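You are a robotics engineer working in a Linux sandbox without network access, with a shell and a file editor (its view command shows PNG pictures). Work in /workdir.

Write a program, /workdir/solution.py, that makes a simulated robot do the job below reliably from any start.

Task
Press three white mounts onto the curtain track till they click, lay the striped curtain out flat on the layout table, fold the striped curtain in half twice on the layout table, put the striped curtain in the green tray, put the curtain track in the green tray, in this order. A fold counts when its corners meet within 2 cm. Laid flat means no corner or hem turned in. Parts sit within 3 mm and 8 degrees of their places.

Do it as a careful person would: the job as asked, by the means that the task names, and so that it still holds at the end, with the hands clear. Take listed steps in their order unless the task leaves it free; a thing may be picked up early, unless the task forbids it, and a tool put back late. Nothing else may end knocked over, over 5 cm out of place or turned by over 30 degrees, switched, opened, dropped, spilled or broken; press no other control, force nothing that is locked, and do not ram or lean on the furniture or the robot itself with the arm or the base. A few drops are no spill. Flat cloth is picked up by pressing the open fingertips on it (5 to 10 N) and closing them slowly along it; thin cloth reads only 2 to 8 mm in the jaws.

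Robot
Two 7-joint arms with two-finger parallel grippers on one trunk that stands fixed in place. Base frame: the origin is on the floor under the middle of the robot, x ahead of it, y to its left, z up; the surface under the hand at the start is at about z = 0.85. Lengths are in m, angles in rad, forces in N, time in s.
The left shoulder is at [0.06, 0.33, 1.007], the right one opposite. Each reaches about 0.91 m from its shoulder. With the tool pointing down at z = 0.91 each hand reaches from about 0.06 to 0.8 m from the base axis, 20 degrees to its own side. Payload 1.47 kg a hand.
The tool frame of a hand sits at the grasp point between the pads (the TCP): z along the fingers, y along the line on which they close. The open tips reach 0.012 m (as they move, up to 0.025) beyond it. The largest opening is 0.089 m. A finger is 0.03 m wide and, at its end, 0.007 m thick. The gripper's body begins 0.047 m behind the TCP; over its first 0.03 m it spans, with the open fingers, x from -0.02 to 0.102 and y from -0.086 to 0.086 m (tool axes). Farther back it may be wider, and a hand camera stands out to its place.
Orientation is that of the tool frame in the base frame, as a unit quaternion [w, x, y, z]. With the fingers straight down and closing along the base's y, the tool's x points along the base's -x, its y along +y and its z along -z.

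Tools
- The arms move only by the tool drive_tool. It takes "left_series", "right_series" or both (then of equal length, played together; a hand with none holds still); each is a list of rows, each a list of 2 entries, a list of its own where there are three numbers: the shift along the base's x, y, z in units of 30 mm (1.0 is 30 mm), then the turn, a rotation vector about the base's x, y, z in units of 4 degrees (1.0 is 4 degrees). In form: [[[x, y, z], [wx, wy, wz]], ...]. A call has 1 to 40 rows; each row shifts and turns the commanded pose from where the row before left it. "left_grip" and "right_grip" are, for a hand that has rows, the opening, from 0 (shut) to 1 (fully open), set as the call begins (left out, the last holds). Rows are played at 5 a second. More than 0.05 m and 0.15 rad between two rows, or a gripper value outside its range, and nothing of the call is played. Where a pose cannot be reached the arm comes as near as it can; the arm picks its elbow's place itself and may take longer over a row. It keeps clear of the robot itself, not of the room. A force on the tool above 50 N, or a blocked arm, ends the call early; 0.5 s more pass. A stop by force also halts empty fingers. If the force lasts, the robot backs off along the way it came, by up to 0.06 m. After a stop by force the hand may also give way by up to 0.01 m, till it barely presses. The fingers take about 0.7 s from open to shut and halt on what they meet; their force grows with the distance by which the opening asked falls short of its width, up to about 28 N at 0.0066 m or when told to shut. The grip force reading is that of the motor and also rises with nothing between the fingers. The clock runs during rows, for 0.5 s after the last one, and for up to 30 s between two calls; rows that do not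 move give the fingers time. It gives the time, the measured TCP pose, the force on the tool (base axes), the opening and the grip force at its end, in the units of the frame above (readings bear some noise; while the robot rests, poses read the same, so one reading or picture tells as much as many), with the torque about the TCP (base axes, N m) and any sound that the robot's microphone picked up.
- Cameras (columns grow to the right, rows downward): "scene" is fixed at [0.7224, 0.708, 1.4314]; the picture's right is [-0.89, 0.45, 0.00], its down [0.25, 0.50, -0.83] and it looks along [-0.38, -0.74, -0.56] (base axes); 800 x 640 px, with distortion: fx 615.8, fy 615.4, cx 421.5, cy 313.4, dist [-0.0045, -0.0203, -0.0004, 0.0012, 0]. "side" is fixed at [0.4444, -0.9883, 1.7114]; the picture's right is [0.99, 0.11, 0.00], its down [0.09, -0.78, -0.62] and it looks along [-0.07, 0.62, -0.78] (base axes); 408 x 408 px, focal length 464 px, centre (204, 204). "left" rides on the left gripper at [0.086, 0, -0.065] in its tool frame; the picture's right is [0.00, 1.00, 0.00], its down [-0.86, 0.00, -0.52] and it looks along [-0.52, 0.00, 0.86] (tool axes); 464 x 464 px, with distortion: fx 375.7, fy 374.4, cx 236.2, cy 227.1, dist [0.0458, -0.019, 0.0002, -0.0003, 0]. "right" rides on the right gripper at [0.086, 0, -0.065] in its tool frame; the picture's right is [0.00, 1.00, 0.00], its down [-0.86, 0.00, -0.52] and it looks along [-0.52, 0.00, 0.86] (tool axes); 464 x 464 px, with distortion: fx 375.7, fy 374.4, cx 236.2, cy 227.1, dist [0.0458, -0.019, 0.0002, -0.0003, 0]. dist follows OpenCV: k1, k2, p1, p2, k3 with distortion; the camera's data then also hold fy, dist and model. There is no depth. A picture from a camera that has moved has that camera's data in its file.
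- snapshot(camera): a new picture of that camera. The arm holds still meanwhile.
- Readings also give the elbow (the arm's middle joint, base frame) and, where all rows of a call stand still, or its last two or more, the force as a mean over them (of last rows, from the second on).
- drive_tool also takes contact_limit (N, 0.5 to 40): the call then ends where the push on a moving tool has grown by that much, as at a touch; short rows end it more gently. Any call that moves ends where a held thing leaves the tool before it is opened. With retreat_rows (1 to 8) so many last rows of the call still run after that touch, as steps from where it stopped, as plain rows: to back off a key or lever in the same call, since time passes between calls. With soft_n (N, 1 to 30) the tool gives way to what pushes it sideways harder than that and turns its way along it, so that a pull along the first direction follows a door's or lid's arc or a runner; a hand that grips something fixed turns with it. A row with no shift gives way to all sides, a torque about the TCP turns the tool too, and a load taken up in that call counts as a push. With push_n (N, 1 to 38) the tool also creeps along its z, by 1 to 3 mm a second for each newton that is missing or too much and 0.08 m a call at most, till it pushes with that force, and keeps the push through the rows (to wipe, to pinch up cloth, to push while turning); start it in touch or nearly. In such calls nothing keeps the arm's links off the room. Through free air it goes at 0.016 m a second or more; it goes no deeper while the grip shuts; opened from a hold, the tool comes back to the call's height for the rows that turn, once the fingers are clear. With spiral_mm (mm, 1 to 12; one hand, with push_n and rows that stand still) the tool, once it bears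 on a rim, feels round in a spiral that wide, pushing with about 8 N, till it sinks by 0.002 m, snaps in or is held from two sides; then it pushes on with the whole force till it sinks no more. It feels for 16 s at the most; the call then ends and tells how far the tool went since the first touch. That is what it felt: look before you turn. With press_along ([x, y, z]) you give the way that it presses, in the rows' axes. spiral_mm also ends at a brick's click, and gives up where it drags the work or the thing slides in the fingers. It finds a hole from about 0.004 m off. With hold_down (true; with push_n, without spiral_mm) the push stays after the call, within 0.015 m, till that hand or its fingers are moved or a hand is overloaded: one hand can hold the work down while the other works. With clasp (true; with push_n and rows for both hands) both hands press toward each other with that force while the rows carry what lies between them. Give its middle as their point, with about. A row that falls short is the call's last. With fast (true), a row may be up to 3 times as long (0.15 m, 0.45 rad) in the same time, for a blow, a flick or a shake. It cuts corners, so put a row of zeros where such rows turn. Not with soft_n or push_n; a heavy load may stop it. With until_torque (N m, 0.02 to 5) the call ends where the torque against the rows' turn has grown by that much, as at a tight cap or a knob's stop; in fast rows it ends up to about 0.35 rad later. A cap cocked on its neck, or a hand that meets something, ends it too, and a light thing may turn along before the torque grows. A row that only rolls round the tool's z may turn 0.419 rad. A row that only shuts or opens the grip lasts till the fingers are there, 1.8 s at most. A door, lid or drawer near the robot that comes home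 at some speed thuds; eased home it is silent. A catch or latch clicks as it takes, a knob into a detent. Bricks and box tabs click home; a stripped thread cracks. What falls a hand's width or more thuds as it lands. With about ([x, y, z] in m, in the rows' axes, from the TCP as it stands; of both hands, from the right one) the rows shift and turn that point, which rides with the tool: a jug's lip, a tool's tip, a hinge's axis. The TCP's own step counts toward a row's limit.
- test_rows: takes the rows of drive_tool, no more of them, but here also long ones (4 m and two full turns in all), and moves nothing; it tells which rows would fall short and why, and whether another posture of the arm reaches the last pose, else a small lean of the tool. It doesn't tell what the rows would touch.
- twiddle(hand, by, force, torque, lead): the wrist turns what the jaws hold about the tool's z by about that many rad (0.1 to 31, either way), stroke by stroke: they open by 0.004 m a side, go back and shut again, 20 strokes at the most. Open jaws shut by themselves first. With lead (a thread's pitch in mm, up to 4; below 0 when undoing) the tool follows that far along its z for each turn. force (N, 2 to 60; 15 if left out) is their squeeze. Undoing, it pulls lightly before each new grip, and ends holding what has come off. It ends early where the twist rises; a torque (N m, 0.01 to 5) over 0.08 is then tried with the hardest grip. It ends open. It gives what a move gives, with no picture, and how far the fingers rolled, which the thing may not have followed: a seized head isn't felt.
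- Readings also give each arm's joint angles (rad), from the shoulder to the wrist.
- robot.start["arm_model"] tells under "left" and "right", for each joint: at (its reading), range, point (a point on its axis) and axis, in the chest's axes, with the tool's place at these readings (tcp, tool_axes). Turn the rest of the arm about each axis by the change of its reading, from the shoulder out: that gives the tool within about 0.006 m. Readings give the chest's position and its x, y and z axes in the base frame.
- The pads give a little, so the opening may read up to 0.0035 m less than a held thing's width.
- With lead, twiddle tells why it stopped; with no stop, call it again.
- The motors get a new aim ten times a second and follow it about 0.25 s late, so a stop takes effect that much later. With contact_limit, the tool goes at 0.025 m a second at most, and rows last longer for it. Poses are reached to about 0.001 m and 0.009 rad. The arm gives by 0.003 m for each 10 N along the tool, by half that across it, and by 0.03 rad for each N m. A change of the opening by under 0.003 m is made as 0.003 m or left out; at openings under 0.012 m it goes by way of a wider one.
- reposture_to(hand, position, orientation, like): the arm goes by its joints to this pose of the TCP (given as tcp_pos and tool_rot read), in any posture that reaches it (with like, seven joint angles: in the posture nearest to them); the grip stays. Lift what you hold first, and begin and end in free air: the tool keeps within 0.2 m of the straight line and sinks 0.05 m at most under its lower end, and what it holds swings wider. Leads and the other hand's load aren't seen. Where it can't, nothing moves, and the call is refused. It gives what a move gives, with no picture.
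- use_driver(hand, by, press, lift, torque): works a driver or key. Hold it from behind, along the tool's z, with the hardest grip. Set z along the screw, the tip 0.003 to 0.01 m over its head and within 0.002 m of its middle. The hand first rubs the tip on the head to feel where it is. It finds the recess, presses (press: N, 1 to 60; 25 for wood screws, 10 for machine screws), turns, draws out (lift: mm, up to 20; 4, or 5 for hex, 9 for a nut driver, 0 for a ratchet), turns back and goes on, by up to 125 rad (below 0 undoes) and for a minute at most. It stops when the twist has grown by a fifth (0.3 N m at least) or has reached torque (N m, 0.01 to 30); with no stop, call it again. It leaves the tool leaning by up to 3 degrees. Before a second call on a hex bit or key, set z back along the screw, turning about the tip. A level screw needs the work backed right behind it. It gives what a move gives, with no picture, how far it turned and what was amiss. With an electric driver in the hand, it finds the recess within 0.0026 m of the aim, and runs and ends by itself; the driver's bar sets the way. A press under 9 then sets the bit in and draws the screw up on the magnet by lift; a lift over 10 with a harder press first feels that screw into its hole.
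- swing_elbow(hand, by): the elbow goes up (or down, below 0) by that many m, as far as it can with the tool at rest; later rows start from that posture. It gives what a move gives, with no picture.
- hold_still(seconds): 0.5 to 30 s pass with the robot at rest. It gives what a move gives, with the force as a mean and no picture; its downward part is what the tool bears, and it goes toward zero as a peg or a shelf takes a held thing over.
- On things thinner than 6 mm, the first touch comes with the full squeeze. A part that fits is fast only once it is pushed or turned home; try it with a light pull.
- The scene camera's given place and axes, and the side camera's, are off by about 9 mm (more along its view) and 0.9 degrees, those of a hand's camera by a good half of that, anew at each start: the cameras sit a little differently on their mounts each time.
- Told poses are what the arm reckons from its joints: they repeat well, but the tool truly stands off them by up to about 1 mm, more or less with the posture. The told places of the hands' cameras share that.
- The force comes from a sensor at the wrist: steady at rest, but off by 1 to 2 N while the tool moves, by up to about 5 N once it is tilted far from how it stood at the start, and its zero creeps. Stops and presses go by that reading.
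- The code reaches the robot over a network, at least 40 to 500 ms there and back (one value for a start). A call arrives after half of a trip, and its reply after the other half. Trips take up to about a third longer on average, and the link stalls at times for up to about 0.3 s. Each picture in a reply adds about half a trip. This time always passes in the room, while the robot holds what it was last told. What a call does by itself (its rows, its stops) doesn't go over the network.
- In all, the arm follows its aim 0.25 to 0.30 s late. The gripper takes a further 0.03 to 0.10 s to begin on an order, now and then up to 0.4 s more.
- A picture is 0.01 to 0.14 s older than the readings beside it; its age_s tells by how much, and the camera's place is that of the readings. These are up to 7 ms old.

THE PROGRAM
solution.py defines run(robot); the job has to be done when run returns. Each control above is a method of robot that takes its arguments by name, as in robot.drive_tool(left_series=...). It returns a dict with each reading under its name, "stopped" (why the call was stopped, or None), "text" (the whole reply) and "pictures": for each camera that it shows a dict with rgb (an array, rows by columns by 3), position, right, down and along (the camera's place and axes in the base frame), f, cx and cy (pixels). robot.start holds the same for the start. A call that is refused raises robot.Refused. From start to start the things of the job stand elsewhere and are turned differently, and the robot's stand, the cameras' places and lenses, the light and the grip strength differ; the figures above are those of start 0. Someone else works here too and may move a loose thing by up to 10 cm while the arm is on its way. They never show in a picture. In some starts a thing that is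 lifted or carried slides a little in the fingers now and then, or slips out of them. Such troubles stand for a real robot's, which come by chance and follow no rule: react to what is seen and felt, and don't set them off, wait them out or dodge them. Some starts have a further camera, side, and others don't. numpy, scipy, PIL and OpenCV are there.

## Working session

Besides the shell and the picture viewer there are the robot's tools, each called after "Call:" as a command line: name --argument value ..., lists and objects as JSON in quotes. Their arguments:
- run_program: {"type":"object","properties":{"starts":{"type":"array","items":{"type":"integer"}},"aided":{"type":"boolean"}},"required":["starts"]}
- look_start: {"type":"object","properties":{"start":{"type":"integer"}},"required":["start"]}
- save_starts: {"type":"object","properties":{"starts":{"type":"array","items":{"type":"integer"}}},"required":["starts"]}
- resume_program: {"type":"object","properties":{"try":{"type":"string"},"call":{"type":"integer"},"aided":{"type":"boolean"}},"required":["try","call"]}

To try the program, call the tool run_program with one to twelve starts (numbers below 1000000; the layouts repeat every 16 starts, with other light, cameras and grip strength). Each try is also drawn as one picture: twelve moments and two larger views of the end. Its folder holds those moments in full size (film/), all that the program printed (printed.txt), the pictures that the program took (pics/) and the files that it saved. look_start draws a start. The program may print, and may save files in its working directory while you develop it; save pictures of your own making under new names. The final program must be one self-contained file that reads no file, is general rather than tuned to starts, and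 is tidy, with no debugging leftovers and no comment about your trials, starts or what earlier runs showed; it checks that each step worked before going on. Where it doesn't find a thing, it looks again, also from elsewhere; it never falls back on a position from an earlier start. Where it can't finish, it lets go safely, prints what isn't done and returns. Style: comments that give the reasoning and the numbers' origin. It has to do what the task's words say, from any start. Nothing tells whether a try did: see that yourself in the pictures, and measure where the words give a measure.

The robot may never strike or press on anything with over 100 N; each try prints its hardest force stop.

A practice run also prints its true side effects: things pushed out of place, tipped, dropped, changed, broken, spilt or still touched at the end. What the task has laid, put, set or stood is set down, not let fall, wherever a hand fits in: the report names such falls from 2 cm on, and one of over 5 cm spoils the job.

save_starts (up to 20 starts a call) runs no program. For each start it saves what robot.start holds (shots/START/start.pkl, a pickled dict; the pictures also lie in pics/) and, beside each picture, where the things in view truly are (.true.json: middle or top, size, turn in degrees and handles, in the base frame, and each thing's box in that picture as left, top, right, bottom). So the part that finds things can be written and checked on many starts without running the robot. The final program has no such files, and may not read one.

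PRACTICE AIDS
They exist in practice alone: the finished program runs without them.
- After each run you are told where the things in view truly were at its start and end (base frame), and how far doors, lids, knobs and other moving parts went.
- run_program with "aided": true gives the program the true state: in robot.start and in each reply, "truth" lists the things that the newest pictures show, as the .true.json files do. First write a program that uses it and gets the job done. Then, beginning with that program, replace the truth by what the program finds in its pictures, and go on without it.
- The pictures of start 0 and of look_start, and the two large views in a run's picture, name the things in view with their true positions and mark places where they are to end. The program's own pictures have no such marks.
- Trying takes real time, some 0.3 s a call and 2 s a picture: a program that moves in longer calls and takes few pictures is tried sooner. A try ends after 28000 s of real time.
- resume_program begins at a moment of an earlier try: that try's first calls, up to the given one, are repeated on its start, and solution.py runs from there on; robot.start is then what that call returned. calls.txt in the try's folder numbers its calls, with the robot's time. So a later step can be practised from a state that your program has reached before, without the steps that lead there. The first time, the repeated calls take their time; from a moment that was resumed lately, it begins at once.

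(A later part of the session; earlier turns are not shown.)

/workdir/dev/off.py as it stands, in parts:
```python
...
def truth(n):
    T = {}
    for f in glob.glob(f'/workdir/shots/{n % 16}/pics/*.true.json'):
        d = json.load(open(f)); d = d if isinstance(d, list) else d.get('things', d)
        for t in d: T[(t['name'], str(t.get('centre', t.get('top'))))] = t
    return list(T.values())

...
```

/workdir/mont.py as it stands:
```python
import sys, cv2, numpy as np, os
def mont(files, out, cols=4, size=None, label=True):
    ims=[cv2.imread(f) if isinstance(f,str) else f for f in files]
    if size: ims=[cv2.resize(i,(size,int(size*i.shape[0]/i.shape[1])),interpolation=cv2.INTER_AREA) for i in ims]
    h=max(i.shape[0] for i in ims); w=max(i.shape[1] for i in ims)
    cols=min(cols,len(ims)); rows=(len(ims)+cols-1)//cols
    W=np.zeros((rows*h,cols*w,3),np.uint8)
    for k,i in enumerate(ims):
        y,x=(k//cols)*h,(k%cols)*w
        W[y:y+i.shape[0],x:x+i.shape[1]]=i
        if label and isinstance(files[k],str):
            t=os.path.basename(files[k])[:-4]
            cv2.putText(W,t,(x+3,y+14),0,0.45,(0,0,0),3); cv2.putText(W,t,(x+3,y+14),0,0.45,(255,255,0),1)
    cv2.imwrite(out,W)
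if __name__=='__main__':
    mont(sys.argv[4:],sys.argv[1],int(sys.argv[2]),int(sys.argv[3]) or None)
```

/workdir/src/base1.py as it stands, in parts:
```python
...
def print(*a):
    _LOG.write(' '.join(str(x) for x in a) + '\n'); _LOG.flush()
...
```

```bash
cd /workdir; cat prog/60_track.py; cat dev/wrap.py dev/var12.py dev/build.sh
```

```text
# ---------------------------------------------------------------------------------- track and mounts

LIFT = 0.042        # clears mounts and the tray's rim, yet a slip does no harm
JAWS = 0.042        # opening on the way down to a part: 8 mm of play a side or more
PITCHES = (0, -0.2, 0.2, -0.35, 0.35, -0.5, 0.5)    # tilting the fingers outward adds reach


def fingers(pose, opening=JAWS):
    """Points on the outline of the two fingertips."""
    return pose.drawn_back(-TIP).p[:2] + np.array(
        [side * (opening / 2 + out) * normal(unit(pose.yaw)) + along * FINGER / 2 * unit(pose.yaw)
         for side in (-1, 1) for out in (-0.006, 0.008) for along in (-1, 0, 1)])


class Scene:
    """Track, mounts and free room, as one survey shows them."""

    def __init__(self, pictures, first=None, mistaken=()):
        self.table = table = Table(pictures)
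        self.track = find_track(pictures, (0.55, 0.0), (0.38, 0.65))
        self.loose, self.bare = [], []
        if self.track is None:
            return
        plan, taken = table.plan, list(mistaken)
        for number in (-1, 0, 1):
            if has_mount(pictures, self.track.stud(number)):
                taken.append(self.track.stud(number))
            else:
                self.bare.append(number)
        for picture in pictures:
            for xy in find_mounts([picture], picture.position, 0.34):
                if all(norm(xy - other) > 0.015 for other in taken) and self.track.distance(xy) > 0.013:
                    taken.append(xy)
                    self.loose.append(Mount.resting(xy))
        away = lambda spots: np.min([norm(plan.xy - xy) for xy in spots], 0, initial=1) > 0.026
        cloth = (table.to_curtain == 0) | ((table.to_curtain < 0.035) & ~plan.wood & plan.seen & away(taken))
        self.to_cloth = plan.distance(cloth) - plan.distance(~cloth)
        # Whatever else is white before anything has been touched is paint.
        self.paint = first.paint if first else \
            (plan.grey > 0.3) & away(taken) & (self.track.distance(plan.xy) > 0.02)
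        if len(self.loose) < len(self.bare):
            unknown = (plan.grey > 0.5) & ~self.misleading(plan.xy, plan.xy) & away(taken) \
                & (table.clearance > 0.01) & (self.to_cloth > 0) & (plan.xy[..., 0] > table.edge)
            self.loose += self.toppled(pictures, plan.blurred(unknown, 0.006) > 0.3)

    def painted(self, xy):
        return self.table.plan.sample(self.paint, xy) > 0.5

    def misleading(self, ground, xy):
        return self.painted(ground) | (self.table.plan.sample(self.to_cloth, xy) < -0.01) \
            | (self.track.distance(xy) < TRACK_WIDTH / 2 + 0.001)

    def toppled(self, pictures, unknown):
        """As many mounts as are missing, from among the white patches that nothing explains."""
        fits = []
        for index in cv2.connectedComponentsWithStats(unknown.astype(np.uint8))[3][1:]:
            xy = self.table.plan.place(index[::-1])
            fits.append(max((inspect_mount(picture, xy, self.misleading) for picture in pictures
                             if abs(picture.position[1] - xy[1]) < 0.27),
                            key=lambda fit: fit[0], default=(0, None)))
        fits.sort(key=lambda fit: -fit[0])
        return [mount for score, mount in fits[:len(self.bare) - len(self.loose)] if score > 0.52]

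    def room(self, points, mount=None, track=True):
        """The least distance of the points from anything but that mount (and the track)."""
        gaps = [self.table.room(points), self.table.plan.sample(self.to_cloth, points).min()]
        gaps += [norm(points - other.head[:2]).min() - (0.013 if other.upright() else 0.02)
                 for other in self.loose if other is not mount]
        if track:
            gaps.append(self.track.distance(points).min() - TRACK_WIDTH / 2 - 0.002)
        return min(gaps)

    def way(self, start, end):
        """A point by way of which something carried low gets round the curtain."""
        def cost(via):
            line = np.concatenate([np.linspace(start, via, 20), np.linspace(via, end, 20)])
            gap = self.table.plan.sample(self.to_cloth, line)
            return norm(via - start) + norm(end - via) + np.maximum(0.06 - gap, 0).sum()
        return min([(start + end) / 2] + grid(np.arange(0.4, 0.65, 0.04), np.arange(-0.2, 0.4, 0.04)),
                   key=cost)


class TrackWork:
    """Everything that is done with the track and its mounts."""

    def __init__(self, arms):
        self.arms = arms
        self.first = None       # the scene before anything was touched
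        self.mistaken = []      # spots that looked like a mount only from afar
        self.misses = 0         # grasps in a row that failed; the next is then made another way

    def survey(self):
        """A scene with the track and all three mounts in it, or as many as can be found."""
        scenes = []
        for attempt in range(3):
            scene = Scene(self.arms.survey(attempt), self.first, self.mistaken)
            if scene.track:
                self.first = self.first or scene
                scenes.append(scene)
                if len(scene.loose) >= len(scene.bare):
                    break
        if not scenes:
            raise GiveUp('the track is nowhere to be seen')
        return max(scenes, key=lambda scene: len(scene.loose) - len(scene.bare))

    def fit_mounts(self):
        for _ in range(24):
            scene = self.survey()
            if not scene.bare and self.arms.clicks >= 3:
                return scene
            if not self.workable(scene.track):
                self.move_track(scene, self.work_place(scene))
            elif not scene.bare:
                self.press_all(scene.track)
            elif scene.loose:
                self.fit_one(scene)
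            elif self.mistaken:
                self.mistaken = []
            else:
                CurtainWork(self.arms, scene.table).pull_aside(scene.track)     # it may hide a mount
        raise GiveUp('not all mounts have clicked')

    @staticmethod
    def workable(track, spare=0.008):
        """Whether either hand gets above every stud with its fingers upright."""
        return all(reach_room(hand, Pose(at_height(track.stud(number), 0.93), 0)) > spare
                   for hand in HANDS for number in (-1, 1))

    def work_place(self, scene):
        places = [Track(xy, angle) for xy in grid(np.arange(0.38, 0.6, 0.02), np.arange(-0.12, 0.1, 0.03))
                  for angle in np.arange(0, PI, PI / 12)]
        return max((place for place in places if self.workable(place, 0.02)),
                   key=lambda place: min(scene.room(place.outline(), track=False), 0.06)
                   - 0.01 * norm(place.centre - scene.track.centre))

    def choose(self, ways, what):
        """The cheapest of these ways, or after misses one further down the list."""
        ways = sorted(ways, key=lambda way: way[0])
        if not ways:
            raise GiveUp(f'{what} is out of reach')
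        return ways[3 * self.misses % len(ways)]

    # -- carrying

    def take(self, hand, pose, width, opening=JAWS):
        """Go down round a part and shut the jaws; True if they hold something of that width.
        Cloth that is caught with it does not show in the width, but pulls at the hand."""
        arms = self.arms
        arms.settle({hand: pose.drawn_back(0.035)}, 0.001)
        if not arms.move({hand: pose}, opening, contact_limit=6):
            arms.stay([hand], 0, rest=2)
            if arms.holds(hand, width - 0.002, width + 0.001) and norm(arms.force(hand)[:2]) < 7:
                self.misses = 0
                return True
        self.misses += 1
        self.let_go(hand)
        return False

    def carry(self, hand, path, width):
        """False if the part has slipped out on the way."""
        self.arms.move({hand: path}, step=0.03, rest=1)
        return self.arms.holds(hand, width - 0.003, width + 0.003)

    def put_down(self, hand, pose):
        """Lower what the hand holds till it stands, let go and lift the hand clear."""
        self.arms.move({hand: pose.up(0.012)})
        self.arms.move({hand: pose.up(-0.008)}, contact_limit=4)
        self.let_go(hand)

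    def let_go(self, hand):
        self.arms.stay([hand], min(self.arms.width(hand) + 0.014, JAWS))
        self.arms.move({hand: self.arms.pose(hand).drawn_back(0.05)})

    # -- the track

    @staticmethod
    def track_grasp(centre, offset, yaw, pitch, roll=0.0):
        """A pose across the track, with the lowest corner of a fingertip 3 mm above the table."""
        tip = at_height(centre + offset * unit(yaw), TABLE + 0.0035 + FINGER / 2 * abs(pitch) + 0.016 * abs(roll))
        return Pose(tip, yaw, pitch * unit(yaw) + roll * normal(unit(yaw))).drawn_back(TIP)

    def track_grasps(self, scene, place, floor):
        """All ways (cost, hand, yaw, offset, pitch, roll, pose at the end) to move the track there."""
        # Clear of the studs, and as near the middle as may be, so that it hangs level.
        offsets = [way * offset for offset in (0.038, 0.075, 0.146) for way in (-1, 1)]
        yaws = (scene.track.angle, scene.track.angle + PI)
        for hand, yaw, offset, pitch, roll in product(HANDS, yaws, offsets, PITCHES, (0, -0.15, 0.15)):
            grasp = legal(hand, self.track_grasp(scene.track.centre, offset, yaw, pitch, roll))
            for turned in (place.angle, place.angle + PI):
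                end = legal(hand, self.track_grasp(place.centre, offset, turned, pitch).up(floor - TABLE))
                if feasible(hand, grasp.up(LIFT), end.up(LIFT)):
                    cramped = max(0.01 - scene.room(fingers(grasp), track=False), 0)
                    cost = 10 * abs(offset) + abs(pitch) + 5 * abs(roll) + 100 * cramped \
                        + 0.1 * abs(end.yaw - grasp.yaw)
                    yield cost, hand, yaw, offset, pitch, roll, end

    def move_track(self, scene, place, floor=TABLE):
        """Try once to move the track to a place; the next look tells whether that worked."""
        arms = self.arms
        _, hand, yaw, offset, pitch, roll, end = self.choose(self.track_grasps(scene, place, floor), 'the track')
        grasp = legal(hand, self.track_grasp(scene.track.centre, offset, yaw, pitch, roll))
        arms.travel({hand: grasp.drawn_back(0.08)}, JAWS)
        guess = Track(scene.track.centre + np.clip(offset, -0.075, 0.075) * unit(yaw), yaw)
        stretch = fit_track_edges([arms.look(hand)], guess, 0.022)
        if stretch is None:
            self.misses += 1
            return
        grasp = grasp.at(grasp.p + at_height(stretch.centre - guess.centre, 0))
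        if self.take(hand, grasp, TRACK_WIDTH, 0.032 if roll else JAWS) \
                and self.carry(hand, [grasp.up(LIFT), end.z(grasp.p[2] + LIFT)], TRACK_WIDTH):
            self.put_down(hand, end)

    def park_track(self):
        """Get the finished track out of the curtain's way, beyond the tray; returns the table."""
        for _ in range(8):
            scene = self.fit_mounts()
            if scene.track.outline()[:, 1].max() < -0.23:
                return scene.table
            places = [Track(xy, angle) for xy in grid(np.arange(0.5, 0.75, 0.01), (-0.41,))
                      for angle in (PI / 2 - 0.2, PI / 2, PI / 2 + 0.2)]
            self.move_track(scene, max(places, key=lambda place: -0.01 * place.centre[0]
                                       + min(scene.room(place.outline(), track=False), 0.06)))
        raise GiveUp('the track could not be moved out of the way')

    def into_tray(self, tray):
        """Lay the track along the left wall of the tray, beside the curtain."""
        place = Track(tray.across(0.094), tray.angle)
        for _ in range(8):
            scene = Scene(look_at_tray(self.arms), self.first)
            if scene.track is None:
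                scene = self.survey()
            if tray.holds(scene.track.outline()):
                return
            self.move_track(scene, place, TRAY_FLOOR)
        raise GiveUp('the track is not in the tray')

    # -- mounts

    @staticmethod
    def mount_grasps(scene, mounts):
        """All ways (cost, hand, mount, yaw, pitch, shift, room for the fingers) to take one of these."""
        for mount in mounts:
            yaws, pitches, shifts, best = np.arange(0, 2 * PI, PI / 12), PITCHES, (0, -0.008, 0.008), 0
            if mount.on_side():     # the fingers should point at its foot, to be tilted back later
                yaws, shifts, best = (heading(-mount.axis), heading(mount.axis)), (0,), 0.35
            elif not mount.upright():
                pitches, shifts, best = (0.2,), (0,), 0.2
            for yaw, pitch, shift in product(yaws, pitches, shifts):
                pose = mount.grasp(yaw, pitch, shift)
                room = scene.room(fingers(pose), mount)
                for hand in HANDS:
                    if feasible(hand, pose.up(LIFT)):
                        cost = 2 * abs(pitch - best) + 40 * abs(shift) + 100 * max(0.012 - room, 0) \
                            + norm(mount.head[:2] - SHOULDER[hand][:2]) - 0.1 * yaw_room(hand, pose) \
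                            + 5 * (mount.axis[:2] @ unit(yaw) > 0.5)
                        yield cost, hand, mount, yaw, pitch, shift, room

    def fit_one(self, scene):
        """Try once to fit a mount, or first to stand it where it can be taken upright."""
        arms, mounts = self.arms, scene.loose
        for _ in range(3):
            _, hand, mount, yaw, pitch, shift, room = self.choose(self.mount_grasps(scene, mounts), 'a mount')
            if room < 0.002 and scene.track.distance(mount.head[:2]) < 0.045:
                return self.move_track(scene, self.work_place(scene))
            arms.travel({hand: mount.grasp(yaw, pitch, shift).drawn_back(0.055)}, JAWS)
            score, seen = inspect_mount(arms.look(hand), mount.head, scene.misleading)
            if score < 0.5:
                return self.mistaken.append(mount.head[:2])
            if seen.axis @ mount.axis > 0.9:
                break
            scene.loose[scene.loose.index(mount)], mounts = seen, [seen]
        else:
            return None
        if seen.on_side():
            yaw += wrap(heading(seen.axis) - heading(mount.axis))
        if not self.take(hand, legal(hand, seen.grasp(yaw, pitch, shift)), MOUNT_HEAD):
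            return None
        mount.head, mount.axis, grasp = seen.head, seen.axis, arms.pose(hand)
        if not (seen.upright() and pitch == 0 and self.seat(scene, hand, mount, grasp)) \
                and arms.holds(hand, MOUNT_HEAD - 0.004, MOUNT_HEAD + 0.004):
            self.stand_mount(scene, hand, mount, grasp)
        return None

    def stand_mount(self, scene, hand, mount, grasp):
        """Set the held mount on a free spot where it is easy to take. One that has toppled is
        tilted back by 1 rad or more on the way, and drops onto its foot (or side) from there."""
        here = self.arms.pose(hand)
        behind = np.array([0, 0] if mount.upright() else [0, 0.05, 0.1])[:, None]   # room for the hand
        spot = max(grid(np.arange(0.5, 0.68, 0.02), np.arange(-0.1, 0.3, 0.02) * SIDE[hand]),
                   key=lambda xy: min(scene.room(xy - behind * unit(azimuth(hand, xy)), mount), 0.06)
                   + min(reach_room(hand, Pose(at_height(xy, 0.93), 0)), 0.04)
                   - 0.02 * norm(xy - here.p[:2]) - 0.03 * scene.painted(ring(xy, 0.015)).mean())
        end = here.at(at_height(spot, grasp.p[2]))
        if mount.axis[:2] @ unit(grasp.yaw) > 0.5:      # could only be taken the wrong way round
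            end = replace(end, yaw=azimuth(hand, spot) + SIDE[hand] * PI / 2)
        elif not mount.upright():
            pitch = max(grasp.lean @ unit(grasp.yaw) - ON_SIDE, -1.0)
            end = pitched(Mount.resting(spot).head, azimuth(hand, spot) + PI, pitch, norm(mount.head - grasp.p))
        end = legal(hand, end)
        if self.carry(hand, [here.z(grasp.p[2] + LIFT), end.up(LIFT)], MOUNT_HEAD):
            self.put_down(hand, end)

    def seat(self, scene, hand, mount, grasp):
        """Put the held mount on a bare stud and press it; False if the hand still has it."""
        arms, track = self.arms, scene.track
        # The jaws centre the mount between them; along their width it stays where it stood.
        offset = (grasp.p - mount.head)[:2] @ unit(grasp.yaw)
        below_tcp = grasp.p[2] - TABLE - MOUNT_HEIGHT
        dot = find_held_mount(arms.look(hand), below_tcp, abs(offset) + 0.005)
        # Hover across the track and 25 mm past the stud, so that the camera sees it.
        hovers = [(number, legal(hand, Pose(at_height(track.stud(number) + (0.025 + offset) * unit(yaw),
                                                      grasp.p[2] + LIFT), yaw)))
                  for number in scene.bare for yaw in (track.angle - PI / 2, track.angle + PI / 2)]
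        number, hover = max(hovers, key=lambda way: min(yaw_room(hand, way[1]), 0.8)
                            + min(reach_room(hand, way[1]), 0.02) * 30
                            - 0.05 * abs(way[1].yaw - grasp.yaw))
        via = grasp.toward(hover, 0.5).at(at_height(scene.way(grasp.p[:2], hover.p[:2]), hover.p[2]))
        if not (self.carry(hand, [grasp.up(LIFT), via, hover], MOUNT_HEAD) and arms.settle({hand: hover}, 0.003)):
            return False
        picture = arms.look(hand)
        stud, dot_now = find_stud(picture, track, number), find_held_mount(picture, below_tcp, 0.02)
        # If the mount has slid in the jaws, one picture cannot tell which way.
        slid = dot is not None and (dot_now is None or norm(dot_now - dot) > 0.0035)
        if stud is None or slid:
            return False
        home = hover.at(at_height(stud + offset * unit(hover.yaw), grasp.p[2] + TRACK_TOP - TABLE))
        start = home.up(STUD_HEIGHT + 0.003)
        arms.move({hand: [home.z(hover.p[2]), start]}, rest=1)
        arms.settle({hand: start}, 0.0004)
        if not (arms.arrived({hand: start}, 0.0015) and self.press(hand, home)):
            return False
        self.let_go(hand)
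        return True

    def press(self, hand, home):
        """Press the held mount till it clicks; True if it has gone down over the stud."""
        arms, clicks = self.arms, self.arms.clicks
        down = lambda: arms.pose(hand).p[2] < home.p[2] + 0.003
        arms.move({hand: home.up(0.001)}, contact_limit=4)
        if not down():      # it bears on the stud's top or chamfer
            arms.stay([hand], push_n=25, spiral_mm=4)
        for force in (25, 35):
            if arms.clicks == clicks and down():
                arms.stay([hand], rest=5, push_n=force)
        return arms.holds(hand, MOUNT_HEAD - 0.004, MOUNT_HEAD + 0.004) and (arms.clicks > clicks or down())

    def press_all(self, track):
        """Press the mounts that sit on the studs with shut fingertips till all have clicked."""
        arms = self.arms
        for number in (-1, 0, 1):
            if arms.clicks < 3:
                hand = 'left' if track.stud(number)[1] > 0 else 'right'
                top = Pose(at_height(track.stud(number), TRACK_TOP + MOUNT_HEIGHT + TIP), PI)
                arms.travel({hand: top.up(0.015)}, 0)
                arms.move({hand: legal(hand, top)}, contact_limit=4)
                arms.stay([hand], rest=5, push_n=30)
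        arms.clicks = max(arms.clicks, 3)       # what takes 30 N without a sound is home already


def look_at_tray(arms):
    arms.travel({'right': overhead((0.48, -0.46), 1.3)})
    return [arms.look('right')]




# ======================= DEV WRAPPER (not part of the final program)
import os, time, traceback, builtins, functools
_LOG = open('log.txt', 'w')
START = int(os.getcwd().split('start')[-1]) if 'start' in os.getcwd() else 0
def log(*a):
    _LOG.write(' '.join(str(x) for x in a) + '\n'); _LOG.flush()
np.set_printoptions(precision=4, suppress=True, legacy='1.25')
class _Proxy:
    def __init__(s, r): s.r = r; s.start = r.start; s.Refused = r.Refused; s.n = 0; s.clock = r.start.get('clock', 0); s.truth = r.start.get('truth')
    def __getattr__(s, name):
        def f(**kw):
            t = time.time(); r = getattr(s.r, name)(**kw); s.n += 1
            opts = {k: (round(v, 2) if isinstance(v, float) else v) for k, v in kw.items() if not k.endswith('series') and k not in ('position', 'orientation', 'like')}
            rows = [f'{k[0]}{len(v)}' for k, v in kw.items() if k.endswith('series')]
            extra = [l[:150] for l in r['text'].split('\n') if not l.startswith(('left', 'right', 'chest', 'clock', 'taken', 'stopped'))]
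            line = f'[{s.n} {name[:5]} {" ".join(rows)} {opts} t={r.get("clock", s.clock):.0f} real {time.time() - t:.0f}] {(r["stopped"] or "")[:90]} {" ".join(extra)}'
            s.clock = r.get('clock', s.clock)
            if 'left_tcp_pos' in r:
                for h in HANDS:
                    if r[h + '_tcp_pos'][2] < 0.96 or r[h + '_grip_force'] > 5 or r['stopped']:
                        line += f' | {h[0]} {r[h + "_tcp_pos"]} F{r[h + "_contact_force"]} w{r[h + "_grip_width"]} gf{r[h + "_grip_force"]}'
            log(line)
            if 'left_elbow' in r and name != 'snapshot': log('   J', *[f"{h[0]} {np.round(r[h + '_joint angles'], 1).tolist()} e{np.round(r[h + '_elbow'], 2).tolist()}" for h in HANDS])
            if r.get('truth'):
                s.truth = r['truth']
                for t in r['truth']:
                    if t['name'] == 'striped curtain': log('   T curtain', t['own_corners'], 'top', t['top_z'], 'open', t['lies_open'])
                log('   T', *[f"{t['name'][-5:]} {t['centre']} y{t.get('yaw')} t{t.get('tilt')};" for t in r['truth'] if t['name'] in ('track mount', 'curtain track')])
            return r
        return f
def _trace(cls, *names):
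    for name in names:
        def deco(fn, name=name):
            @functools.wraps(fn)
            def g(*a, **k):
                log('>', name, *[x for x in a[1:] if isinstance(x, (str, int, float, Pose, Track, dict))]); r = fn(*a, **k)
                if isinstance(r, (bool, Track, np.ndarray, tuple)) or cls is None: log('<', name, r)
                if isinstance(r, Scene): log('< scene', r.track, 'loose', [(m.head[:2].round(4).tolist(), *([] if m.upright() else [m.axis.round(2).tolist()])) for m in r.loose], 'bare', r.bare, 'edge', r.table.edge)
                if isinstance(r, Cloth):
                    q = r.quadrangle(); log('< cloth', 'flaw %.3f' % r.flaw(), 'rag %.3f' % q[1], 'box', q[0].round(3).tolist(), 'corners', [(c.xy.round(3).tolist(), c.tape) for c in r.corners()])
                return r
            return g
        if cls is None: globals()[name] = deco(globals()[name])
        elif hasattr(cls, name): setattr(cls, name, deco(getattr(cls, name)))
def resumed(robot, name):
    import pickle
    errors, d = pickle.load(open(f'/workdir/runs/{name}/state.pkl', 'rb'))
    table = Table.__new__(Table); table.__dict__.update(d); table.plan = Plan.__new__(Plan); table.plan.__dict__.update(d['plan'])
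    arms = Arms(robot); arms.errors = errors; arms.clicks = 3
    if 'left_tcp_pos' not in arms.readings: arms.call('hold_still', seconds=0.5)
    return arms, table
def counter():
    n = int(open('/workdir/dev/counter').read()); open('/workdir/dev/counter', 'w').write(str(n + 1)); return n
def see(arms, text=''):
    arms.call('snapshot', camera='scene')
    for t in arms.readings.get('truth') or []:
        if t['name'] == 'striped curtain': 
            c = np.array(t['own_corners']); print(text, (c * 1000).round().astype(int).tolist(), t['top_z'], t['lies_open'], 'gaps', [int(1000 * norm(c[i] - c[j])) for i in range(4) for j in range(i) if norm(c[i] - c[j]) < 0.1]); return c
#VARIANTS
_trace(TrackWork, 'survey', 'move_track', 'take', 'fit_one', 'stand_mount', 'seat', 'press', 'press_all', 'into_tray', 'right_mount')
_trace(CurtainWork, 'look', 'pinch', 'drag', 'lay', 'first_fold', 'second_fold', 'tow', 'shake_out', 'pull_aside', 'lay_flat')
_trace(None, 'find_stud', 'find_held_mount', 'find_tray', 'find_corner')
_run = run
def run(robot):
    global PROXY
    PROXY = _Proxy(robot)
    try: _run(PROXY)
    except Exception: log(traceback.format_exc()); print(traceback.format_exc()[-300:])
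    log('END cpu', time.process_time())
# full pipeline with data gathering; starts >= 16 first knock mounts over on purpose
class Late(Exception): pass
def close(self, cloth, z):
    self.arms.travel({'left': overhead((cloth.centre[0] - 0.03, cloth.centre[1]), z)}); self.arms.look('left')
_wf = CurtainWork.well_folded
def well_folded(self, cloth, folds):
    log('> checked', folds); close(self, cloth, 1.15 if folds == 1 else 1.07)
    t = [t for t in PROXY.truth or [] if t['name'] == 'striped curtain']
    if t:
        c = np.array(t[0]['own_corners']); g = [int(1000 * norm(c[i] - c[j])) for i in range(4) for j in range(i) if norm(c[i] - c[j]) < 0.12]
        print(f'F{folds} {g} flaw {cloth.flaw(folds):.3f}', end='; '); log('FOLD', folds, g)
    return _wf(self, cloth, folds)
CurtainWork.well_folded = well_folded
_call = Arms.call
def call(self, *a, **k):
    if PROXY.clock > LIMIT: raise Late()
    return _call(self, *a, **k)
Arms.call = call
LIMIT = 680
def topple(arms, work):
    rng = np.random.default_rng(START)
    for k in range(2):
        scene = work.survey()
        up = [m for m in scene.loose if m.upright()]
        _, hand, mount, yaw, pitch, shift, room = work.choose(work.mount_grasps(scene, up), 'x')
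        arms.travel({hand: mount.grasp(yaw, pitch, shift).drawn_back(0.055)}, JAWS)
        score, seen = inspect_mount(arms.look(hand), mount.head, scene.misleading)
        if work.take(hand, legal(hand, seen.grasp(yaw, pitch, shift)), MOUNT_HEAD):
            g = arms.pose(hand)
            spot = max((np.array([rng.uniform(0.45, 0.62), rng.uniform(-0.12, 0.12)]) for _ in range(6)), key=lambda xy: min(scene.room(xy[None], mount), 0.035))
            y = azimuth(hand, spot) + PI + rng.uniform(-1.8, 1.8)
            end = legal(hand, Pose(at_height(spot, 0.915), y, -rng.uniform(0.7, 0.9) * unit(y)))
            work.carry(hand, [g.up(LIFT), end], MOUNT_HEAD); work.let_go(hand)
def run(robot):
    arms = Arms(robot); arms.calibrate(); work = TrackWork(arms)
    try:
        if START >= 16: topple(arms, work)
        curtain = CurtainWork(arms, work.park_track()); print('parked at %d;' % PROXY.clock, end=' ')
        for cycle in range(3):
            cloth, ok = curtain.fold_twice(); print('t%d' % PROXY.clock, end='; ')
            if ok and (cycle or PROXY.clock > 380): break
            curtain.shake_out(cloth)
        cloth, inside = curtain.stow(cloth); print('in tray', inside, end='; ')
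        work.into_tray(curtain.tray()); print('done')
    except GiveUp as t: print('Not done', t)
    except Late: return print('late')
    arms.travel({})
#!/bin/bash
# usage: build.sh [variant file]
cd /workdir
python3 - "$1" <<'PY'
import sys, glob
s = ''.join(open(f).read() for f in sorted(glob.glob('prog/*.py')))
w = open('dev/wrap.py').read().replace('#VARIANTS', open(sys.argv[1]).read() if sys.argv[1] else '')
open('solution.py', 'w').write(s + w)
compile(s + w, 'solution.py', 'exec')
PY
python3 -m pyflakes solution.py 2>/dev/null | head
```

```bash
cd /workdir; cat prog/20_pictures.py; cat dev/off.py dev/cv.py dev/cl.py; ls runs | tail -20; ls runs/058*start5 | head -20
```

```text
# ---------------------------------------------------------------------------------- pictures

class Picture:
    """A hand camera's picture, with its geometry and its colours relative to the table's wood.

    Colour is kept as log(R/G) and log(G/B): these hardly change in shadow, and taking off the
    wood's own values removes the camera's colour cast.
    """

    def __init__(self, data, tool, opening, error=np.zeros(6)):
        self.told = np.array(data['position'], float), np.array(
            [data['right'], data['down'], data['along']], float).T
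        self.lens = np.array([[data['f'], 0, data['cx']],
                              [0, data.get('fy', data['f']), data['cy']], [0, 0, 1]], float)
        self.dist = np.array(data.get('dist', [0] * 5), float)
        self.tool, self.opening = tool, opening
        self.correct(error)
        rgb = cv2.GaussianBlur(np.asarray(data['rgb'], np.float32), (0, 0), 0.7) + 4
        self.light = np.log(rgb.mean(2))
        red, yellow = np.log(rgb[..., 0] / rgb[..., 1]), np.log(rgb[..., 1] / rgb[..., 2])
        # Wood reads about (0.22, 0.35) and fills most of any view; home in on its own value.
        wood = np.array([0.22, 0.35])
        for spread in (0.2, 0.12, 0.08):
            near = (abs(red - wood[0]) < spread) & (abs(yellow - wood[1]) < 1.4 * spread)
            if near.any():
                wood = np.median(red[near]), np.median(yellow[near])
        self.red, self.yellow = red - np.float32(wood[0]), yellow - np.float32(wood[1])
        self.light -= np.median(self.light[near] if near.any() else self.light)

    def correct(self, error):
        """Apply the camera's mounting error: a shift and a turn in its own axes."""
        position, axes = self.told
        self.position = position + axes @ error[:3]
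        self.axes = axes @ Rotation.from_rotvec(error[3:]).as_matrix()

    def pixel(self, points):
        q = (np.asarray(points, float) - self.position) @ self.axes
        depth = np.maximum(q[..., 2], 1e-3)
        x, y = q[..., 0] / depth, q[..., 1] / depth
        k1, k2, p1, p2, k3 = self.dist
        r2 = np.minimum(x * x + y * y, 1.5)     # the lens model only holds inside the picture
        gain = 1 + r2 * (k1 + r2 * (k2 + r2 * k3))
        u = x * gain + 2 * p1 * x * y + p2 * (r2 + 2 * x * x)
        v = y * gain + p1 * (r2 + 2 * y * y) + 2 * p2 * x * y
        return np.stack([u, v], -1) * np.diag(self.lens)[:2] + self.lens[:2, 2]

    def point(self, pixels, z):
        """Where the rays of these pixels (n by 2) meet the level z."""
        flat = cv2.undistortPoints(np.asarray(pixels, float)[:, None], self.lens, self.dist)[:, 0]
        rays = at_height(flat, 1.0) @ self.axes.T
        return (self.position + rays * (z - self.position[2]) / rays[:, 2:])[:, :2]

    def clear(self):
        """1 where the view is not hidden by the hand's own fingers and their links."""
        mask = np.ones(self.light.shape, np.uint8)
        half, tip = self.opening / 2, TIP + 0.001 - 1.64 * self.opening ** 2
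        for side in (-1, 1):
            hull = [[x, side * y, z] for x in (-0.016, 0.016) for y, z in (
                (half - 0.001, tip), (half + 0.009, tip), (half - 0.001, -0.05),
                (half + 0.018, tip - 0.03), (half + 0.045, -0.05))]
            outline = self.pixel(self.tool.p + np.array(hull) @ self.tool.axes().T)
            cv2.fillConvexPoly(mask, cv2.convexHull(outline.round().astype(np.int32)), 0)
        return mask


class Plan:
    """Pictures redrawn from straight above on the level z, in a grid that is turned by `turn`
    about `origin`. Each cell comes from the picture that sees it most steeply."""

    def __init__(self, pictures, z, cell, origin, half_size, turn=0.0):
        self.cell, self.origin = cell, np.asarray(origin, float)[:2]
        self.frame = np.array([unit(turn), normal(unit(turn))])
        self.middle = np.round(np.broadcast_to(half_size, 2) / cell).astype(int)
        shape = tuple(2 * self.middle + 1)
        self.xy = self.place(np.stack(np.indices(shape), -1))
        self.light, self.red, self.yellow = np.zeros((3,) + shape, np.float32)
        best = np.full(shape, np.inf)
        for picture in pictures:
            uv = picture.pixel(at_height(self.xy, z)).astype(np.float32)
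            warp = lambda image: cv2.remap(image, uv[..., 0], uv[..., 1], cv2.INTER_LINEAR)
            off = norm(self.xy - picture.position[:2])
            use = (warp(picture.clear().astype(np.float32)) > 0.99) & (off < best)
            best[use] = off[use]
            for name in ('light', 'red', 'yellow'):
                getattr(self, name)[use] = warp(getattr(picture, name))[use]
        self.seen = np.isfinite(best)
        # White, grey and black read about (-0.17, -0.27): `pale` is 1 there and 0 on wood.
        self.pale = -(self.red + self.yellow) / 0.44
        self.wood = self.seen & (abs(self.red) < 0.11) & (abs(self.pale) < 0.55) \
            & (self.light > -1.1)
        self.grey = np.clip((self.pale - 0.3) / 0.4, 0, 1) * self.seen \
            * (self.pale < 2) * (self.red > -0.42) * (self.red < 0.05)

    def place(self, index):
        return self.origin + (np.asarray(index) - self.middle) * self.cell @ self.frame

    def index(self, xy):
        return (np.asarray(xy)[..., :2] - self.origin) @ self.frame.T / self.cell + self.middle

    def sample(self, image, xy):
        index = self.index(xy).astype(np.float32)
        rows = index.reshape(-1, index.shape[-2] if index.ndim > 1 else 1, 2)
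        values = cv2.remap(image.astype(np.float32), rows[..., 1], rows[..., 0], cv2.INTER_LINEAR)
        return values.reshape(index.shape[:-1])

    def morph(self, mask, operation, diameter):
        size = int(round(diameter / self.cell)) | 1
        disc = cv2.getStructuringElement(cv2.MORPH_ELLIPSE, (size, size))
        return cv2.morphologyEx(mask.astype(np.uint8), operation, disc) > 0

    def opened(self, mask, diameter):
        return self.morph(mask, cv2.MORPH_OPEN, diameter)

    def closed(self, mask, diameter):
        return self.morph(mask, cv2.MORPH_CLOSE, diameter)

    def distance(self, mask):
        """Distance from each cell to the mask, in m."""
        return cv2.distanceTransform((~mask).astype(np.uint8), cv2.DIST_L2, 5) * self.cell

    def blurred(self, image, sigma):
        return cv2.GaussianBlur(image.astype(np.float32), (0, 0), sigma / self.cell)


def peak(scores):
    """The index of the highest score, to a fraction of a cell, and that score."""
    top = np.unravel_index(scores.argmax(), scores.shape)
    index = np.array(top, float)
    for axis, i in enumerate(top):
        if 0 < i < scores.shape[axis] - 1:
            low, mid, high = (scores[top[:axis] + (i + k,) + top[axis + 1:]] for k in (-1, 0, 1))
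            index[axis] += 0.5 * (low - high) / min(low - 2 * mid + high, -1e-9)
    return index, scores[top]


def largest(mask):
    count, labels, stats, _ = cv2.connectedComponentsWithStats(mask.astype(np.uint8))
    return labels == 1 + np.argmax(stats[1:, cv2.CC_STAT_AREA]) if count > 1 else mask


def match_grain(pictures, search):
    """Spots of the table's grain seen in two pictures: (i, j, pixels in i, pixels in j)."""
    half, plans = 16, []       # patches of 33 mm hold a knot or two
    for picture in pictures:
        plan = Plan([picture], TABLE, 0.001, (0.52, 0.05), (0.33, 0.5))
        grain = plan.blurred(plan.light, 0.001) - plan.blurred(plan.light, 0.004)
        flat = plan.distance(plan.opened(~plan.wood, 0.005)) > 0.022
        plans.append((grain, flat))
    reach, matches = half + search, []
    inner = np.zeros_like(flat)
    inner[reach:-reach, reach:-reach] = True
    for i, (grain, flat) in enumerate(plans):
        for j, (other, other_flat) in enumerate(plans[:i]):
            spots = cv2.goodFeaturesToTrack(grain, 40, 0.01, 15, blockSize=7,
                                            mask=(flat & other_flat & inner).astype(np.uint8))
            pairs = []
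            for col, row in [] if spots is None else spots[:, 0].astype(int):
                cut = lambda image, n: image[row - n:row + n + 1, col - n:col + n + 1]
                shift, score = peak(cv2.matchTemplate(cut(other, reach), cut(grain, half),
                                                      cv2.TM_CCOEFF_NORMED))
                if score > 0.7 and abs(shift - search).max() < search:
                    pairs.append([[row, col], [row, col] + shift - search])
            if len(pairs) > 2:
                spots = at_height(plan.place(pairs), TABLE)
                matches.append((i, j, pictures[i].pixel(spots[:, 0]),
                                pictures[j].pixel(spots[:, 1])))
    return matches


def camera_errors(shots):
    """Mounting errors of the hand cameras that make all (hand, picture) agree about the table."""
    pictures = [picture for _, picture in shots]
    spread = np.tile([0.005] * 3 + [0.009] * 3, 2)      # as the robot's data give it

    def misfit(errors):
        for hand, picture in shots:
            picture.correct(errors.reshape(2, 6)[HANDS.index(hand)])
        gaps = [(pictures[i].point(a, TABLE) - pictures[j].point(b, TABLE)).ravel() / 0.0005
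                for i, j, a, b in matches]
        return np.concatenate(gaps + [errors / spread])

    errors = np.zeros(12)
    for search in (28, 5):                              # mm: first wide, then fine
        matches = match_grain(pictures, search)
        for loss in ('soft_l1', 'cauchy'):
            errors = least_squares(misfit, errors, loss=loss, x_scale=spread).x
        misfit(errors)
    return dict(zip(HANDS, errors.reshape(2, 6)))


# offline helpers: load saved pictures as Picture objects
import sys, glob, os, json, re, pickle, time, ast
sys.path.insert(0, '/workdir')
for _f in sorted(glob.glob('/workdir/prog/*.py')): exec(compile(open(_f).read(), _f, 'exec'))
def log(*a):
    if os.environ.get('V'): print(*a)
from tools import load, tag, highs
from mont import mont
def tool_of(d):
    r, dn, al = (np.array(d[k], float) for k in ('right', 'down', 'along'))
    x = -0.857 * dn - 0.515 * al; z = -0.515 * dn + 0.857 * al
    p = d['position'] - 0.086 * x + 0.065 * z
    n = math.hypot(z[0], z[1]); lean = z[:2] / max(n, 1e-9) * math.atan2(n, -z[2])
    F = Pose(p, 0, lean).axes().T @ np.array([x, r, z]).T
    return Pose(p, -math.atan2(F[1, 0], F[0, 0]), lean)
def hand_of(f): return 'right' if 'right' in os.path.basename(f) else 'left'
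def handpics(run): return [f for f in sorted(glob.glob(f'/workdir/runs/{run}/pics/*.png')) if re.search('left|right', os.path.basename(f))]
_cal = {}
def cal(run):
    p = f'/workdir/runs/{run}/cal.pkl'
    if not os.path.exists(p):
        shots = [(hand_of(f), Picture(load(f), tool_of(load(f)), OPEN)) for f in (handpics(run)[:8] if run < '007' else handpics(run)[2:10])]
        pickle.dump(camera_errors(shots), open(p, 'wb'))
    return pickle.load(open(p, 'rb'))
def pic(f, opening=OPEN):
    run = f.split('/')[-3]; d = load(f); P = Picture(d, tool_of(d), opening, cal(run)[hand_of(f)]); P.rgb = d['rgb']; P.name = run[2:].replace('_start', '.') + ' ' + os.path.basename(f)[:5]
    return P
def plan_rgb(plan, pics, z):
    out = np.zeros(plan.seen.shape + (3,), np.uint8); best = np.full(plan.seen.shape, np.inf)
    for p in pics:
        uv = p.pixel(at_height(plan.xy, z)).astype(np.float32); off = norm(plan.xy - p.position[:2])
        use = (cv2.remap(p.clear(), uv[..., 0], uv[..., 1], cv2.INTER_NEAREST) > 0) & (off < best); best[use] = off[use]
        out[use] = cv2.remap(p.rgb[..., ::-1].copy(), uv[..., 0], uv[..., 1], cv2.INTER_CUBIC)[use]
    return out
def px(plan, xy): return tuple(int(v) for v in np.round(plan.index(xy)[::-1]))
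def flip(im): return np.ascontiguousarray(im[::-1, ::-1])
def truth(n):
    T = {}
    for f in glob.glob(f'/workdir/shots/{n % 16}/pics/*.true.json'):
        d = json.load(open(f)); d = d if isinstance(d, list) else d.get('things', d)
        for t in d: T[(t['name'], str(t.get('centre', t.get('top'))))] = t
    return list(T.values())

def events(run):
    """snapshots of a dev run: dicts with n, file, opening, truth, before (trace lines before), after"""
    files = [f for f in handpics(run) if not os.path.basename(f).startswith('000')]; out = []; w = {'l': OPEN, 'r': OPEN}; stage = []; cur = None
    for l in open(f'/workdir/runs/{run}/log.txt'):
        m = re.match(r'\[(\d+) (\w+)', l)
        if m:
            cur = None
            for h in ('left', 'right'):
                g = re.search(h + r"_grip': ([\d.]+)", l)
                if g: w[h[0]] = float(g.group(1)) * OPEN
            for h, v in re.findall(r'\| ([lr]) \[[^\]]*\] F\[[^\]]*\] w([\d.]+)', l): w[h] = float(v)
            if m.group(2) == 'snaps' and 'scene' not in l:
                f = files[len(out)]; cur = dict(n=int(m.group(1)), file=f, opening=w[hand_of(f)[0]], after=[], stage=stage[-1] if stage else '', run=run, mounts=[], track=None, curtain=None); out.append(cur)
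        elif l.startswith('   J'): pass
        elif l.startswith('   T curtain'):
            if cur: cur['curtain'] = np.array(ast.literal_eval(l[l.index('[['):l.index(']]') + 2]))
        elif l.startswith('   T'):
            for name, c, y, t in re.findall(r'(track|mount) (\[[^\]]*\]) y(\S+) t(\d+)', l) if cur else []:
                v = (np.array(ast.literal_eval(c)), math.radians(float(y)), int(t))
                if name == 'track': cur['track'] = v
                else: cur['mounts'].append(v)
        else:
            if l.startswith('>') and not l.startswith('> find'): stage.append(l.split()[1])
            if cur: cur['after'].append(l.strip())
    return out
def epic(e):
    p = pic(e['file'], e['opening']); p.name = e['run'][1:].replace('_start', '.') + ' %d' % e['n']; return p
def runs(*prefixes): return [os.path.basename(r) for p in prefixes for r in sorted(glob.glob(f'/workdir/runs/{p}_start*'), key=lambda r: int(r.split('start')[-1]))]
def nums(l): return np.array([float(x) for x in re.findall(r'-?\d+\.\d*(?:e-?\d+)?', l)])
# cv.py size run:n,n ... : top views of the curtain with true corners
from off import *
ims = []; half = float(sys.argv[1]); W = int(os.environ.get('W', 280))
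for spec in sys.argv[2:]:
    run, ns = spec.split(':'); a, b = run.split('.'); run = f'{int(a):03d}_start{b}'; ev = {e['n']: e for e in events(run)}
    for n in ns.split(','):
        e = ev[min(k for k in ev if k >= int(n))]; p = epic(e)
        pl = Plan([p], TABLE + 0.002, 0.003, p.position[:2], 0.4); c = pl.xy[largest(pl.closed(orange(pl), 0.03))]; c = (c.min(0) + c.max(0)) / 2
        pl = Plan([p], TABLE + 0.003, 2 * half / W, c, half); im = plan_rgb(pl, [p], TABLE + 0.003)
        if e['curtain'] is not None:
            for q, col in zip(e['curtain'], [(255, 0, 0), (0, 255, 0), (255, 0, 255), (255, 255, 0)]): cv2.circle(im, px(pl, q[:2]), 2, col, -1)
        ims.append(tag(flip(im), p.name))
mont(ims, '/workdir/view/m.png', 1400 // W)
# story of the cloth stage
import sys, re, glob
for r in sorted(glob.glob(f'/workdir/runs/{sys.argv[1]}_start*'), key=lambda r: int(r.split('start')[-1])):
    o = []; n = 0; op = None
    for l in open(r + '/log.txt'):
        m = re.match(r'\[(\d+) ', l)
        if m:
            n = int(m.group(1))
            if o and 'left the tool' in l: o.append('SLIP')
            if o and 'blocked' in l: o.append('BLOCK')
            if o and 'fell short' in l or 'falls short' in l: o.append('SHORT')
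        if 'T curtain' in l: op = l.split()[-1]
        if l.startswith('< cloth'): o.append(f"[{n}:{op[1:] if op and op[0] == '0' else op} f{l.split()[3].replace('0.', '.')} c{l.split('corners')[1].count('(')}]")
        if l.startswith('FOLD'): o.append(l.strip()[4:].replace(',', ''))
        for k, v in (('> lay ', 'lay'), ('> lay\n', 'lay'), ('> drag', 'drag'), ('> shake_out', 'shake'), ('< pinch False', 'MISS'), ('> first_fold', 'F1'), ('> second_fold', 'F2'), ('> tow', 'tow')):
            if l.startswith(k): o.append(v)
    print(r.split('start')[-1], ' '.join(o))
050_start10
051_start10
052_start10
053_start10
054_start10
055_start10
056_start10
057_start10
058_start11
058_start12
058_start13
058_start14
058_start15
058_start16
058_start17
058_start22
058_start25
058_start3
058_start5
058_start7
cal.pkl
calls.txt
film
film.png
log.txt
pics
printed.txt
solution.py
```

```bash
cd /workdir/dev; python3 -c "
from off import *
for t in truth(0):
    if 'striped' in t['name']: print(t)
"; python3 cl.py 058; cat cz.py ls.py
```

```text
{'name': 'striped curtain', 'centre': [0.343, 0.159, 0.866], 'corners': [[0.291, 0.258, 0.859], [0.237, 0.146, 0.857], [0.43, 0.03, 0.862], [0.456, 0.247, 0.851]], 'top_z': 0.907, 'own_corners': [[0.33, 0.263, 0.851], [0.237, 0.146, 0.857], [0.45, 0.076, 0.851], [0.456, 0.247, 0.851]], 'lies_open': 0.25, 'box': [126, -11, 369, 197]}
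3 [336:.25 f.224 c0] drag [349:.47 f.164 c1] lay [363:.96 f.014 c3] lay [381:.98 f.007 c4] [381:.98 f.007 c4] F1 [401:.48 f.141 c1]  1 [42 33] F2 [422:.25 f.227 c1]  2 [38 74 41 59 37 64] tow [440:.25 f.224 c0]
5 [122:.28 f.188 c1] drag [135:.52 f.140 c1] lay [149:.77 f.086 c2] lay [167:.97 f.023 c3] lay [185:.98 f.020 c4] lay [203:.97 f.017 c3] shake MISS [213:.97 f.017 c3] lay [231:.98 f.021 c3] lay [247:1.0 f.022 c2] lay [261:.91 f.025 c2] lay [275:.74 f.054 c1] shake [287:.32 f1.164 c0] shake MISS [297:.32 f.155 c0] shake [309:.26 f.225 c0] shake [321:.18 f.270 c1] shake [333:.17 f.255 c0] shake
7 [152:.29 f.203 c0] drag [165:.49 f.159 c2] lay [179:.97 f.013 c3] [179:.97 f.013 c3] F1 [199:.5 f.124 c2]  1 [12 11] F2 [220:.28 f.201 c0]  2 [8 23 20 20 14 23] shake [234:.31 f.212 c1] shake [246:.19 f.213 c1] shake MISS [258:.19 f.214 c0] shake [270:.36 f.166 c0] lay [284:.75 f.070 c3] lay [298:.83 f.047 c2] lay [316:.98 f.008 c4] [316:.98 f.008 c4] F1 [336:.5 f.121 c2]  1 [11 7] F2 [357:.28 f.204 c1]  2 [15 24 21 26 21 4] tow [375:.27 f.204 c1]
11 [126:.29 f.207 c1] drag [139:.41 f.157 c3] lay MISS [149:.45 f.141 c2] shake [161:.28 f.257 c0] shake MISS [171:.28 f.242 c1] shake MISS [181:.28 f.239 c1] shake [193:.35 f.259 c0] shake [205:.32 f.167 c0] shake [217:.3 f.183 c0] shake [229:.29 f.206 c0] shake [241:.29 f.234 c0] shake [253:.22 f.214 c0] shake [265:.2 f.209 c0] shake [277:.19 f.223 c0] shake MISS [287:.19 f.220 c0] shake [299:.12 f.306 c0] shake
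12 [131:.29 f.206 c1] drag [144:.46 f.148 c4] lay MISS [154:.51 f.132 c1] shake [166:.27 f.236 c0] shake MISS [176:.28 f.176 c0] shake MISS [186:.28 f.254 c0] shake [198:.32 f.280 c2] lay [212:.76 f.072 c2] lay [230:.98 f.011 c4] [230:.98 f.011 c4] F1 [250:.51 f.123 c2]  1 [49 21] F2 [271:.26 f.207 c1]  2 [17 28 19] tow [289:.25 f.205 c1]
13 [123:.25 f.259 c0] drag [136:.53 f.166 c1] lay [150:.86 f.049 c2] lay [168:.98 f.013 c4] [168:.98 f.013 c4] F1 [188:.5 f.121 c2]  1 [16 33] F2 [210:.27 f.203 c1]  2 [15 16 17 45 48 34] tow [228:.25 f.206 c1]
14 [175:.29 f.204 c0] drag [188:.48 f.160 c2] lay [202:.97 f.010 c4] [202:.97 f.010 c4] F1 [222:.5 f.125 c1]  1 [15 13] F2 [243:.27 f.203 c1]  2 [14 34 31 29 15 27] tow [264:.28 f.223 c0]
15 [156:.29 f.206 c1] drag [169:.49 f.160 c1] lay [183:.83 f.071 c2] lay [201:.96 f.012 c4] [201:.96 f.012 c4] F1 [221:.5 f.121 c1]  1 [8 41] F2 [242:.28 f.204 c1]  2 [11 15 22 49 59 39] shake [256:.36 f.210 c0] shake [268:.3 f.287 c0] shake [280:.25 f.203 c1] shake MISS [290:.25 f.209 c1] shake [302:.38 f.160 c1] shake [314:.32 f.161 c0] shake [326:.34 f.179 c1] shake [338:.3 f.196 c0] shake [350:.33 f.214 c0] shake [362:.32 f.289 c0] shake [374:.15 f.334 c0] shake [386:.18 f.280 c0] shake [398:.2 f.223 c0] shake
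16 [213:.25 f.232 c0] drag [224:.46 f.159 c2] lay [238:.93 f.044 c2] lay [253:.89 f.030 c2] lay [271:.97 f.018 c2] lay [290:.97 f.035 c2] shake [302:.66 f.127 c1] shake MISS [312:.66 f.135 c1] shake MISS [322:.67 f.164 c1] shake MISS [332:.66 f.132 c1] shake MISS [342:.66 f.171 c1] shake MISS [352:.66 f.129 c1] shake MISS [362:.67 f.169 c1] shake MISS [372:.67 f.126 c1] shake MISS [382:.67 f.164 c1] shake MISS [392:.67 f.165 c1] shake MISS
17 [190:.27 f.231 c0] drag [203:.57 f.119 c2] lay [217:.82 f.061 c2] lay [235:.96 f.025 c3] lay [253:.94 f.018 c3] lay [269:.92 f.024 c1] shake MISS [279:.93 f.026 c1] lay [293:.96 f.018 c2] lay [307:.91 f.030 c2] shake [319:.33 f.166 c1] shake MISS [329:.32 f.168 c0] shake [341:.21 f.241 c0] shake [353:.21 f.239 c0] shake [365:.39 f.192 c0] shake
22 [243:.29 f.206 c1] [269:.28 f.208 c0] [295:.23 f.204 c0] [341:.22 f.225 c0] [367:.2 f.241 c0]
25 [172:.23 f.207 c0] drag [185:.5 f.140 c2] lay [199:.91 f.032 c2] lay [215:.91 f.029 c2] lay [229:.92 f.028 c2] lay [243:.91 f.029 c2] shake [255:.62 f.081 c0] shake [267:.52 f.119 c0] shake [279:.29 f.235 c0] shake [291:.23 f.217 c0] shake [303:.23 f.215 c0] shake [315:.23 f.207 c0] shake [327:.18 f.223 c0] shake [339:.21 f.247 c0] shake [351:.21 f.336 c1] shake [363:.3 f.268 c1] shake
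# cz.py half run:n/corner,... : zoom on true corners
from off import *
ims = []; half = float(sys.argv[1]); W = int(os.environ.get('W', 200))
for spec in sys.argv[2:]:
    run, ns = spec.split(':'); a, b = run.split('.'); run = f'{int(a):03d}_start{b}'; ev = {e['n']: e for e in events(run)}
    for n in ns.split(','):
        n, k = n.split('/'); e = ev[min(k for k in ev if k >= int(n))]; p = epic(e)
        pl = Plan([p], TABLE + 0.003, 2 * half / W, e['curtain'][int(k)], half); im = plan_rgb(pl, [p], TABLE + 0.003)
        for q, col in zip(e['curtain'], [(255, 0, 0), (0, 255, 0), (255, 0, 255), (255, 255, 0)]): cv2.circle(im, px(pl, q[:2]), 2, col, -1)
        ims.append(tag(flip(im), p.name + ' z%d' % (1000 * (e['curtain'][int(k)][2] - TABLE))))
mont(ims, '/workdir/view/m.png', 1400 // W)
# compact log: ls.py run [from_call to_call] ; flags: -a all calls, -c curtain truth only
import sys, re
args = [a for a in sys.argv[1:] if not a.startswith('-')]; fl = ''.join(a for a in sys.argv[1:] if a.startswith('-'))
lo, hi = (int(args[1]), int(args[2])) if len(args) > 2 else (0, 9999)
n = 0; last = {}
def short(l):
    l = re.sub(r'array\(|np\.float64\(|Pose\(p=|Track\(centre=|\)|lean=|angle=|\'', '', l)
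    l = re.sub(r'(\d\.\d{4})\d+', r'\1', l); l = re.sub(r'\[-?0\.,? +-?0\.\]', '', l)
    l = re.sub(r'stopped in row \d+ \((\w)\w+ hand: ', r'STOP \1 ', l); l = l.replace('the force on the tool changed by as much as was asked; the c', 'touch').replace('the force on the tool changed by as much as was asked; the', 'touch')
    l = re.sub(r' real \d+', '', l); l = re.sub(r'(left|right)_grip', 'g', l); l = re.sub(r' +', ' ', l).replace(' 0.', ' .').replace('[0.', '[.').replace('-0.', '-.').replace('w0.', 'w.').replace(', ', ' ')
    return l
for l in open(f'/workdir/runs/{args[0]}/log.txt'):
    l = l.rstrip()
    m = re.match(r'\[(\d+) ', l)
    if m: n = int(m.group(1))
    if l.startswith('   J') and 'j' not in fl: continue
    if l.startswith('   T'):
        key = 'c' if 'T curtain' in l else 'm'
        v = [float(x) for x in re.findall(r'-?\d+\.\d+', re.sub(r'y-?[\d.]+', '', l))] + [int(t) / 5000 for t in re.findall(r' t(\d+);', l)]
        if key in last and len(last[key]) == len(v) and max([abs(a - b) for a, b in zip(v, last[key])] + [0]) < 0.0025: continue
        if 'a' not in fl and not pending: continue
        last[key] = v
        if lo <= n <= hi and not ('c' in fl and key == 'm') and not ('m' in fl and key == 'c'): print('  ', short(re.sub(r' y-?[\d.]+ t0;', ';', l).replace('mount ', '')))
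        continue
    if m:
        pending = 'snaps' in l or 'stopped' in l or 'heard' in l
        if 'a' not in fl and not ('heard' in l or ('stopped' in l and 'changed by as much' not in l)): continue
        l = re.sub(r'\| [lr] \[[^\]]*, 1\.\d+\] F\[[^\]]*\] w[\d.]+ gf[0-4]\.\d', '', l)
    if l.startswith(('> survey', '> find', '> look', '< take True', '< pinch True', 'PRESSVAR', '< seat True', '> inspect', '< inspect')): continue
    if lo <= n <= hi: print(f'{n}' if not m else '', short(l)[:330])
```

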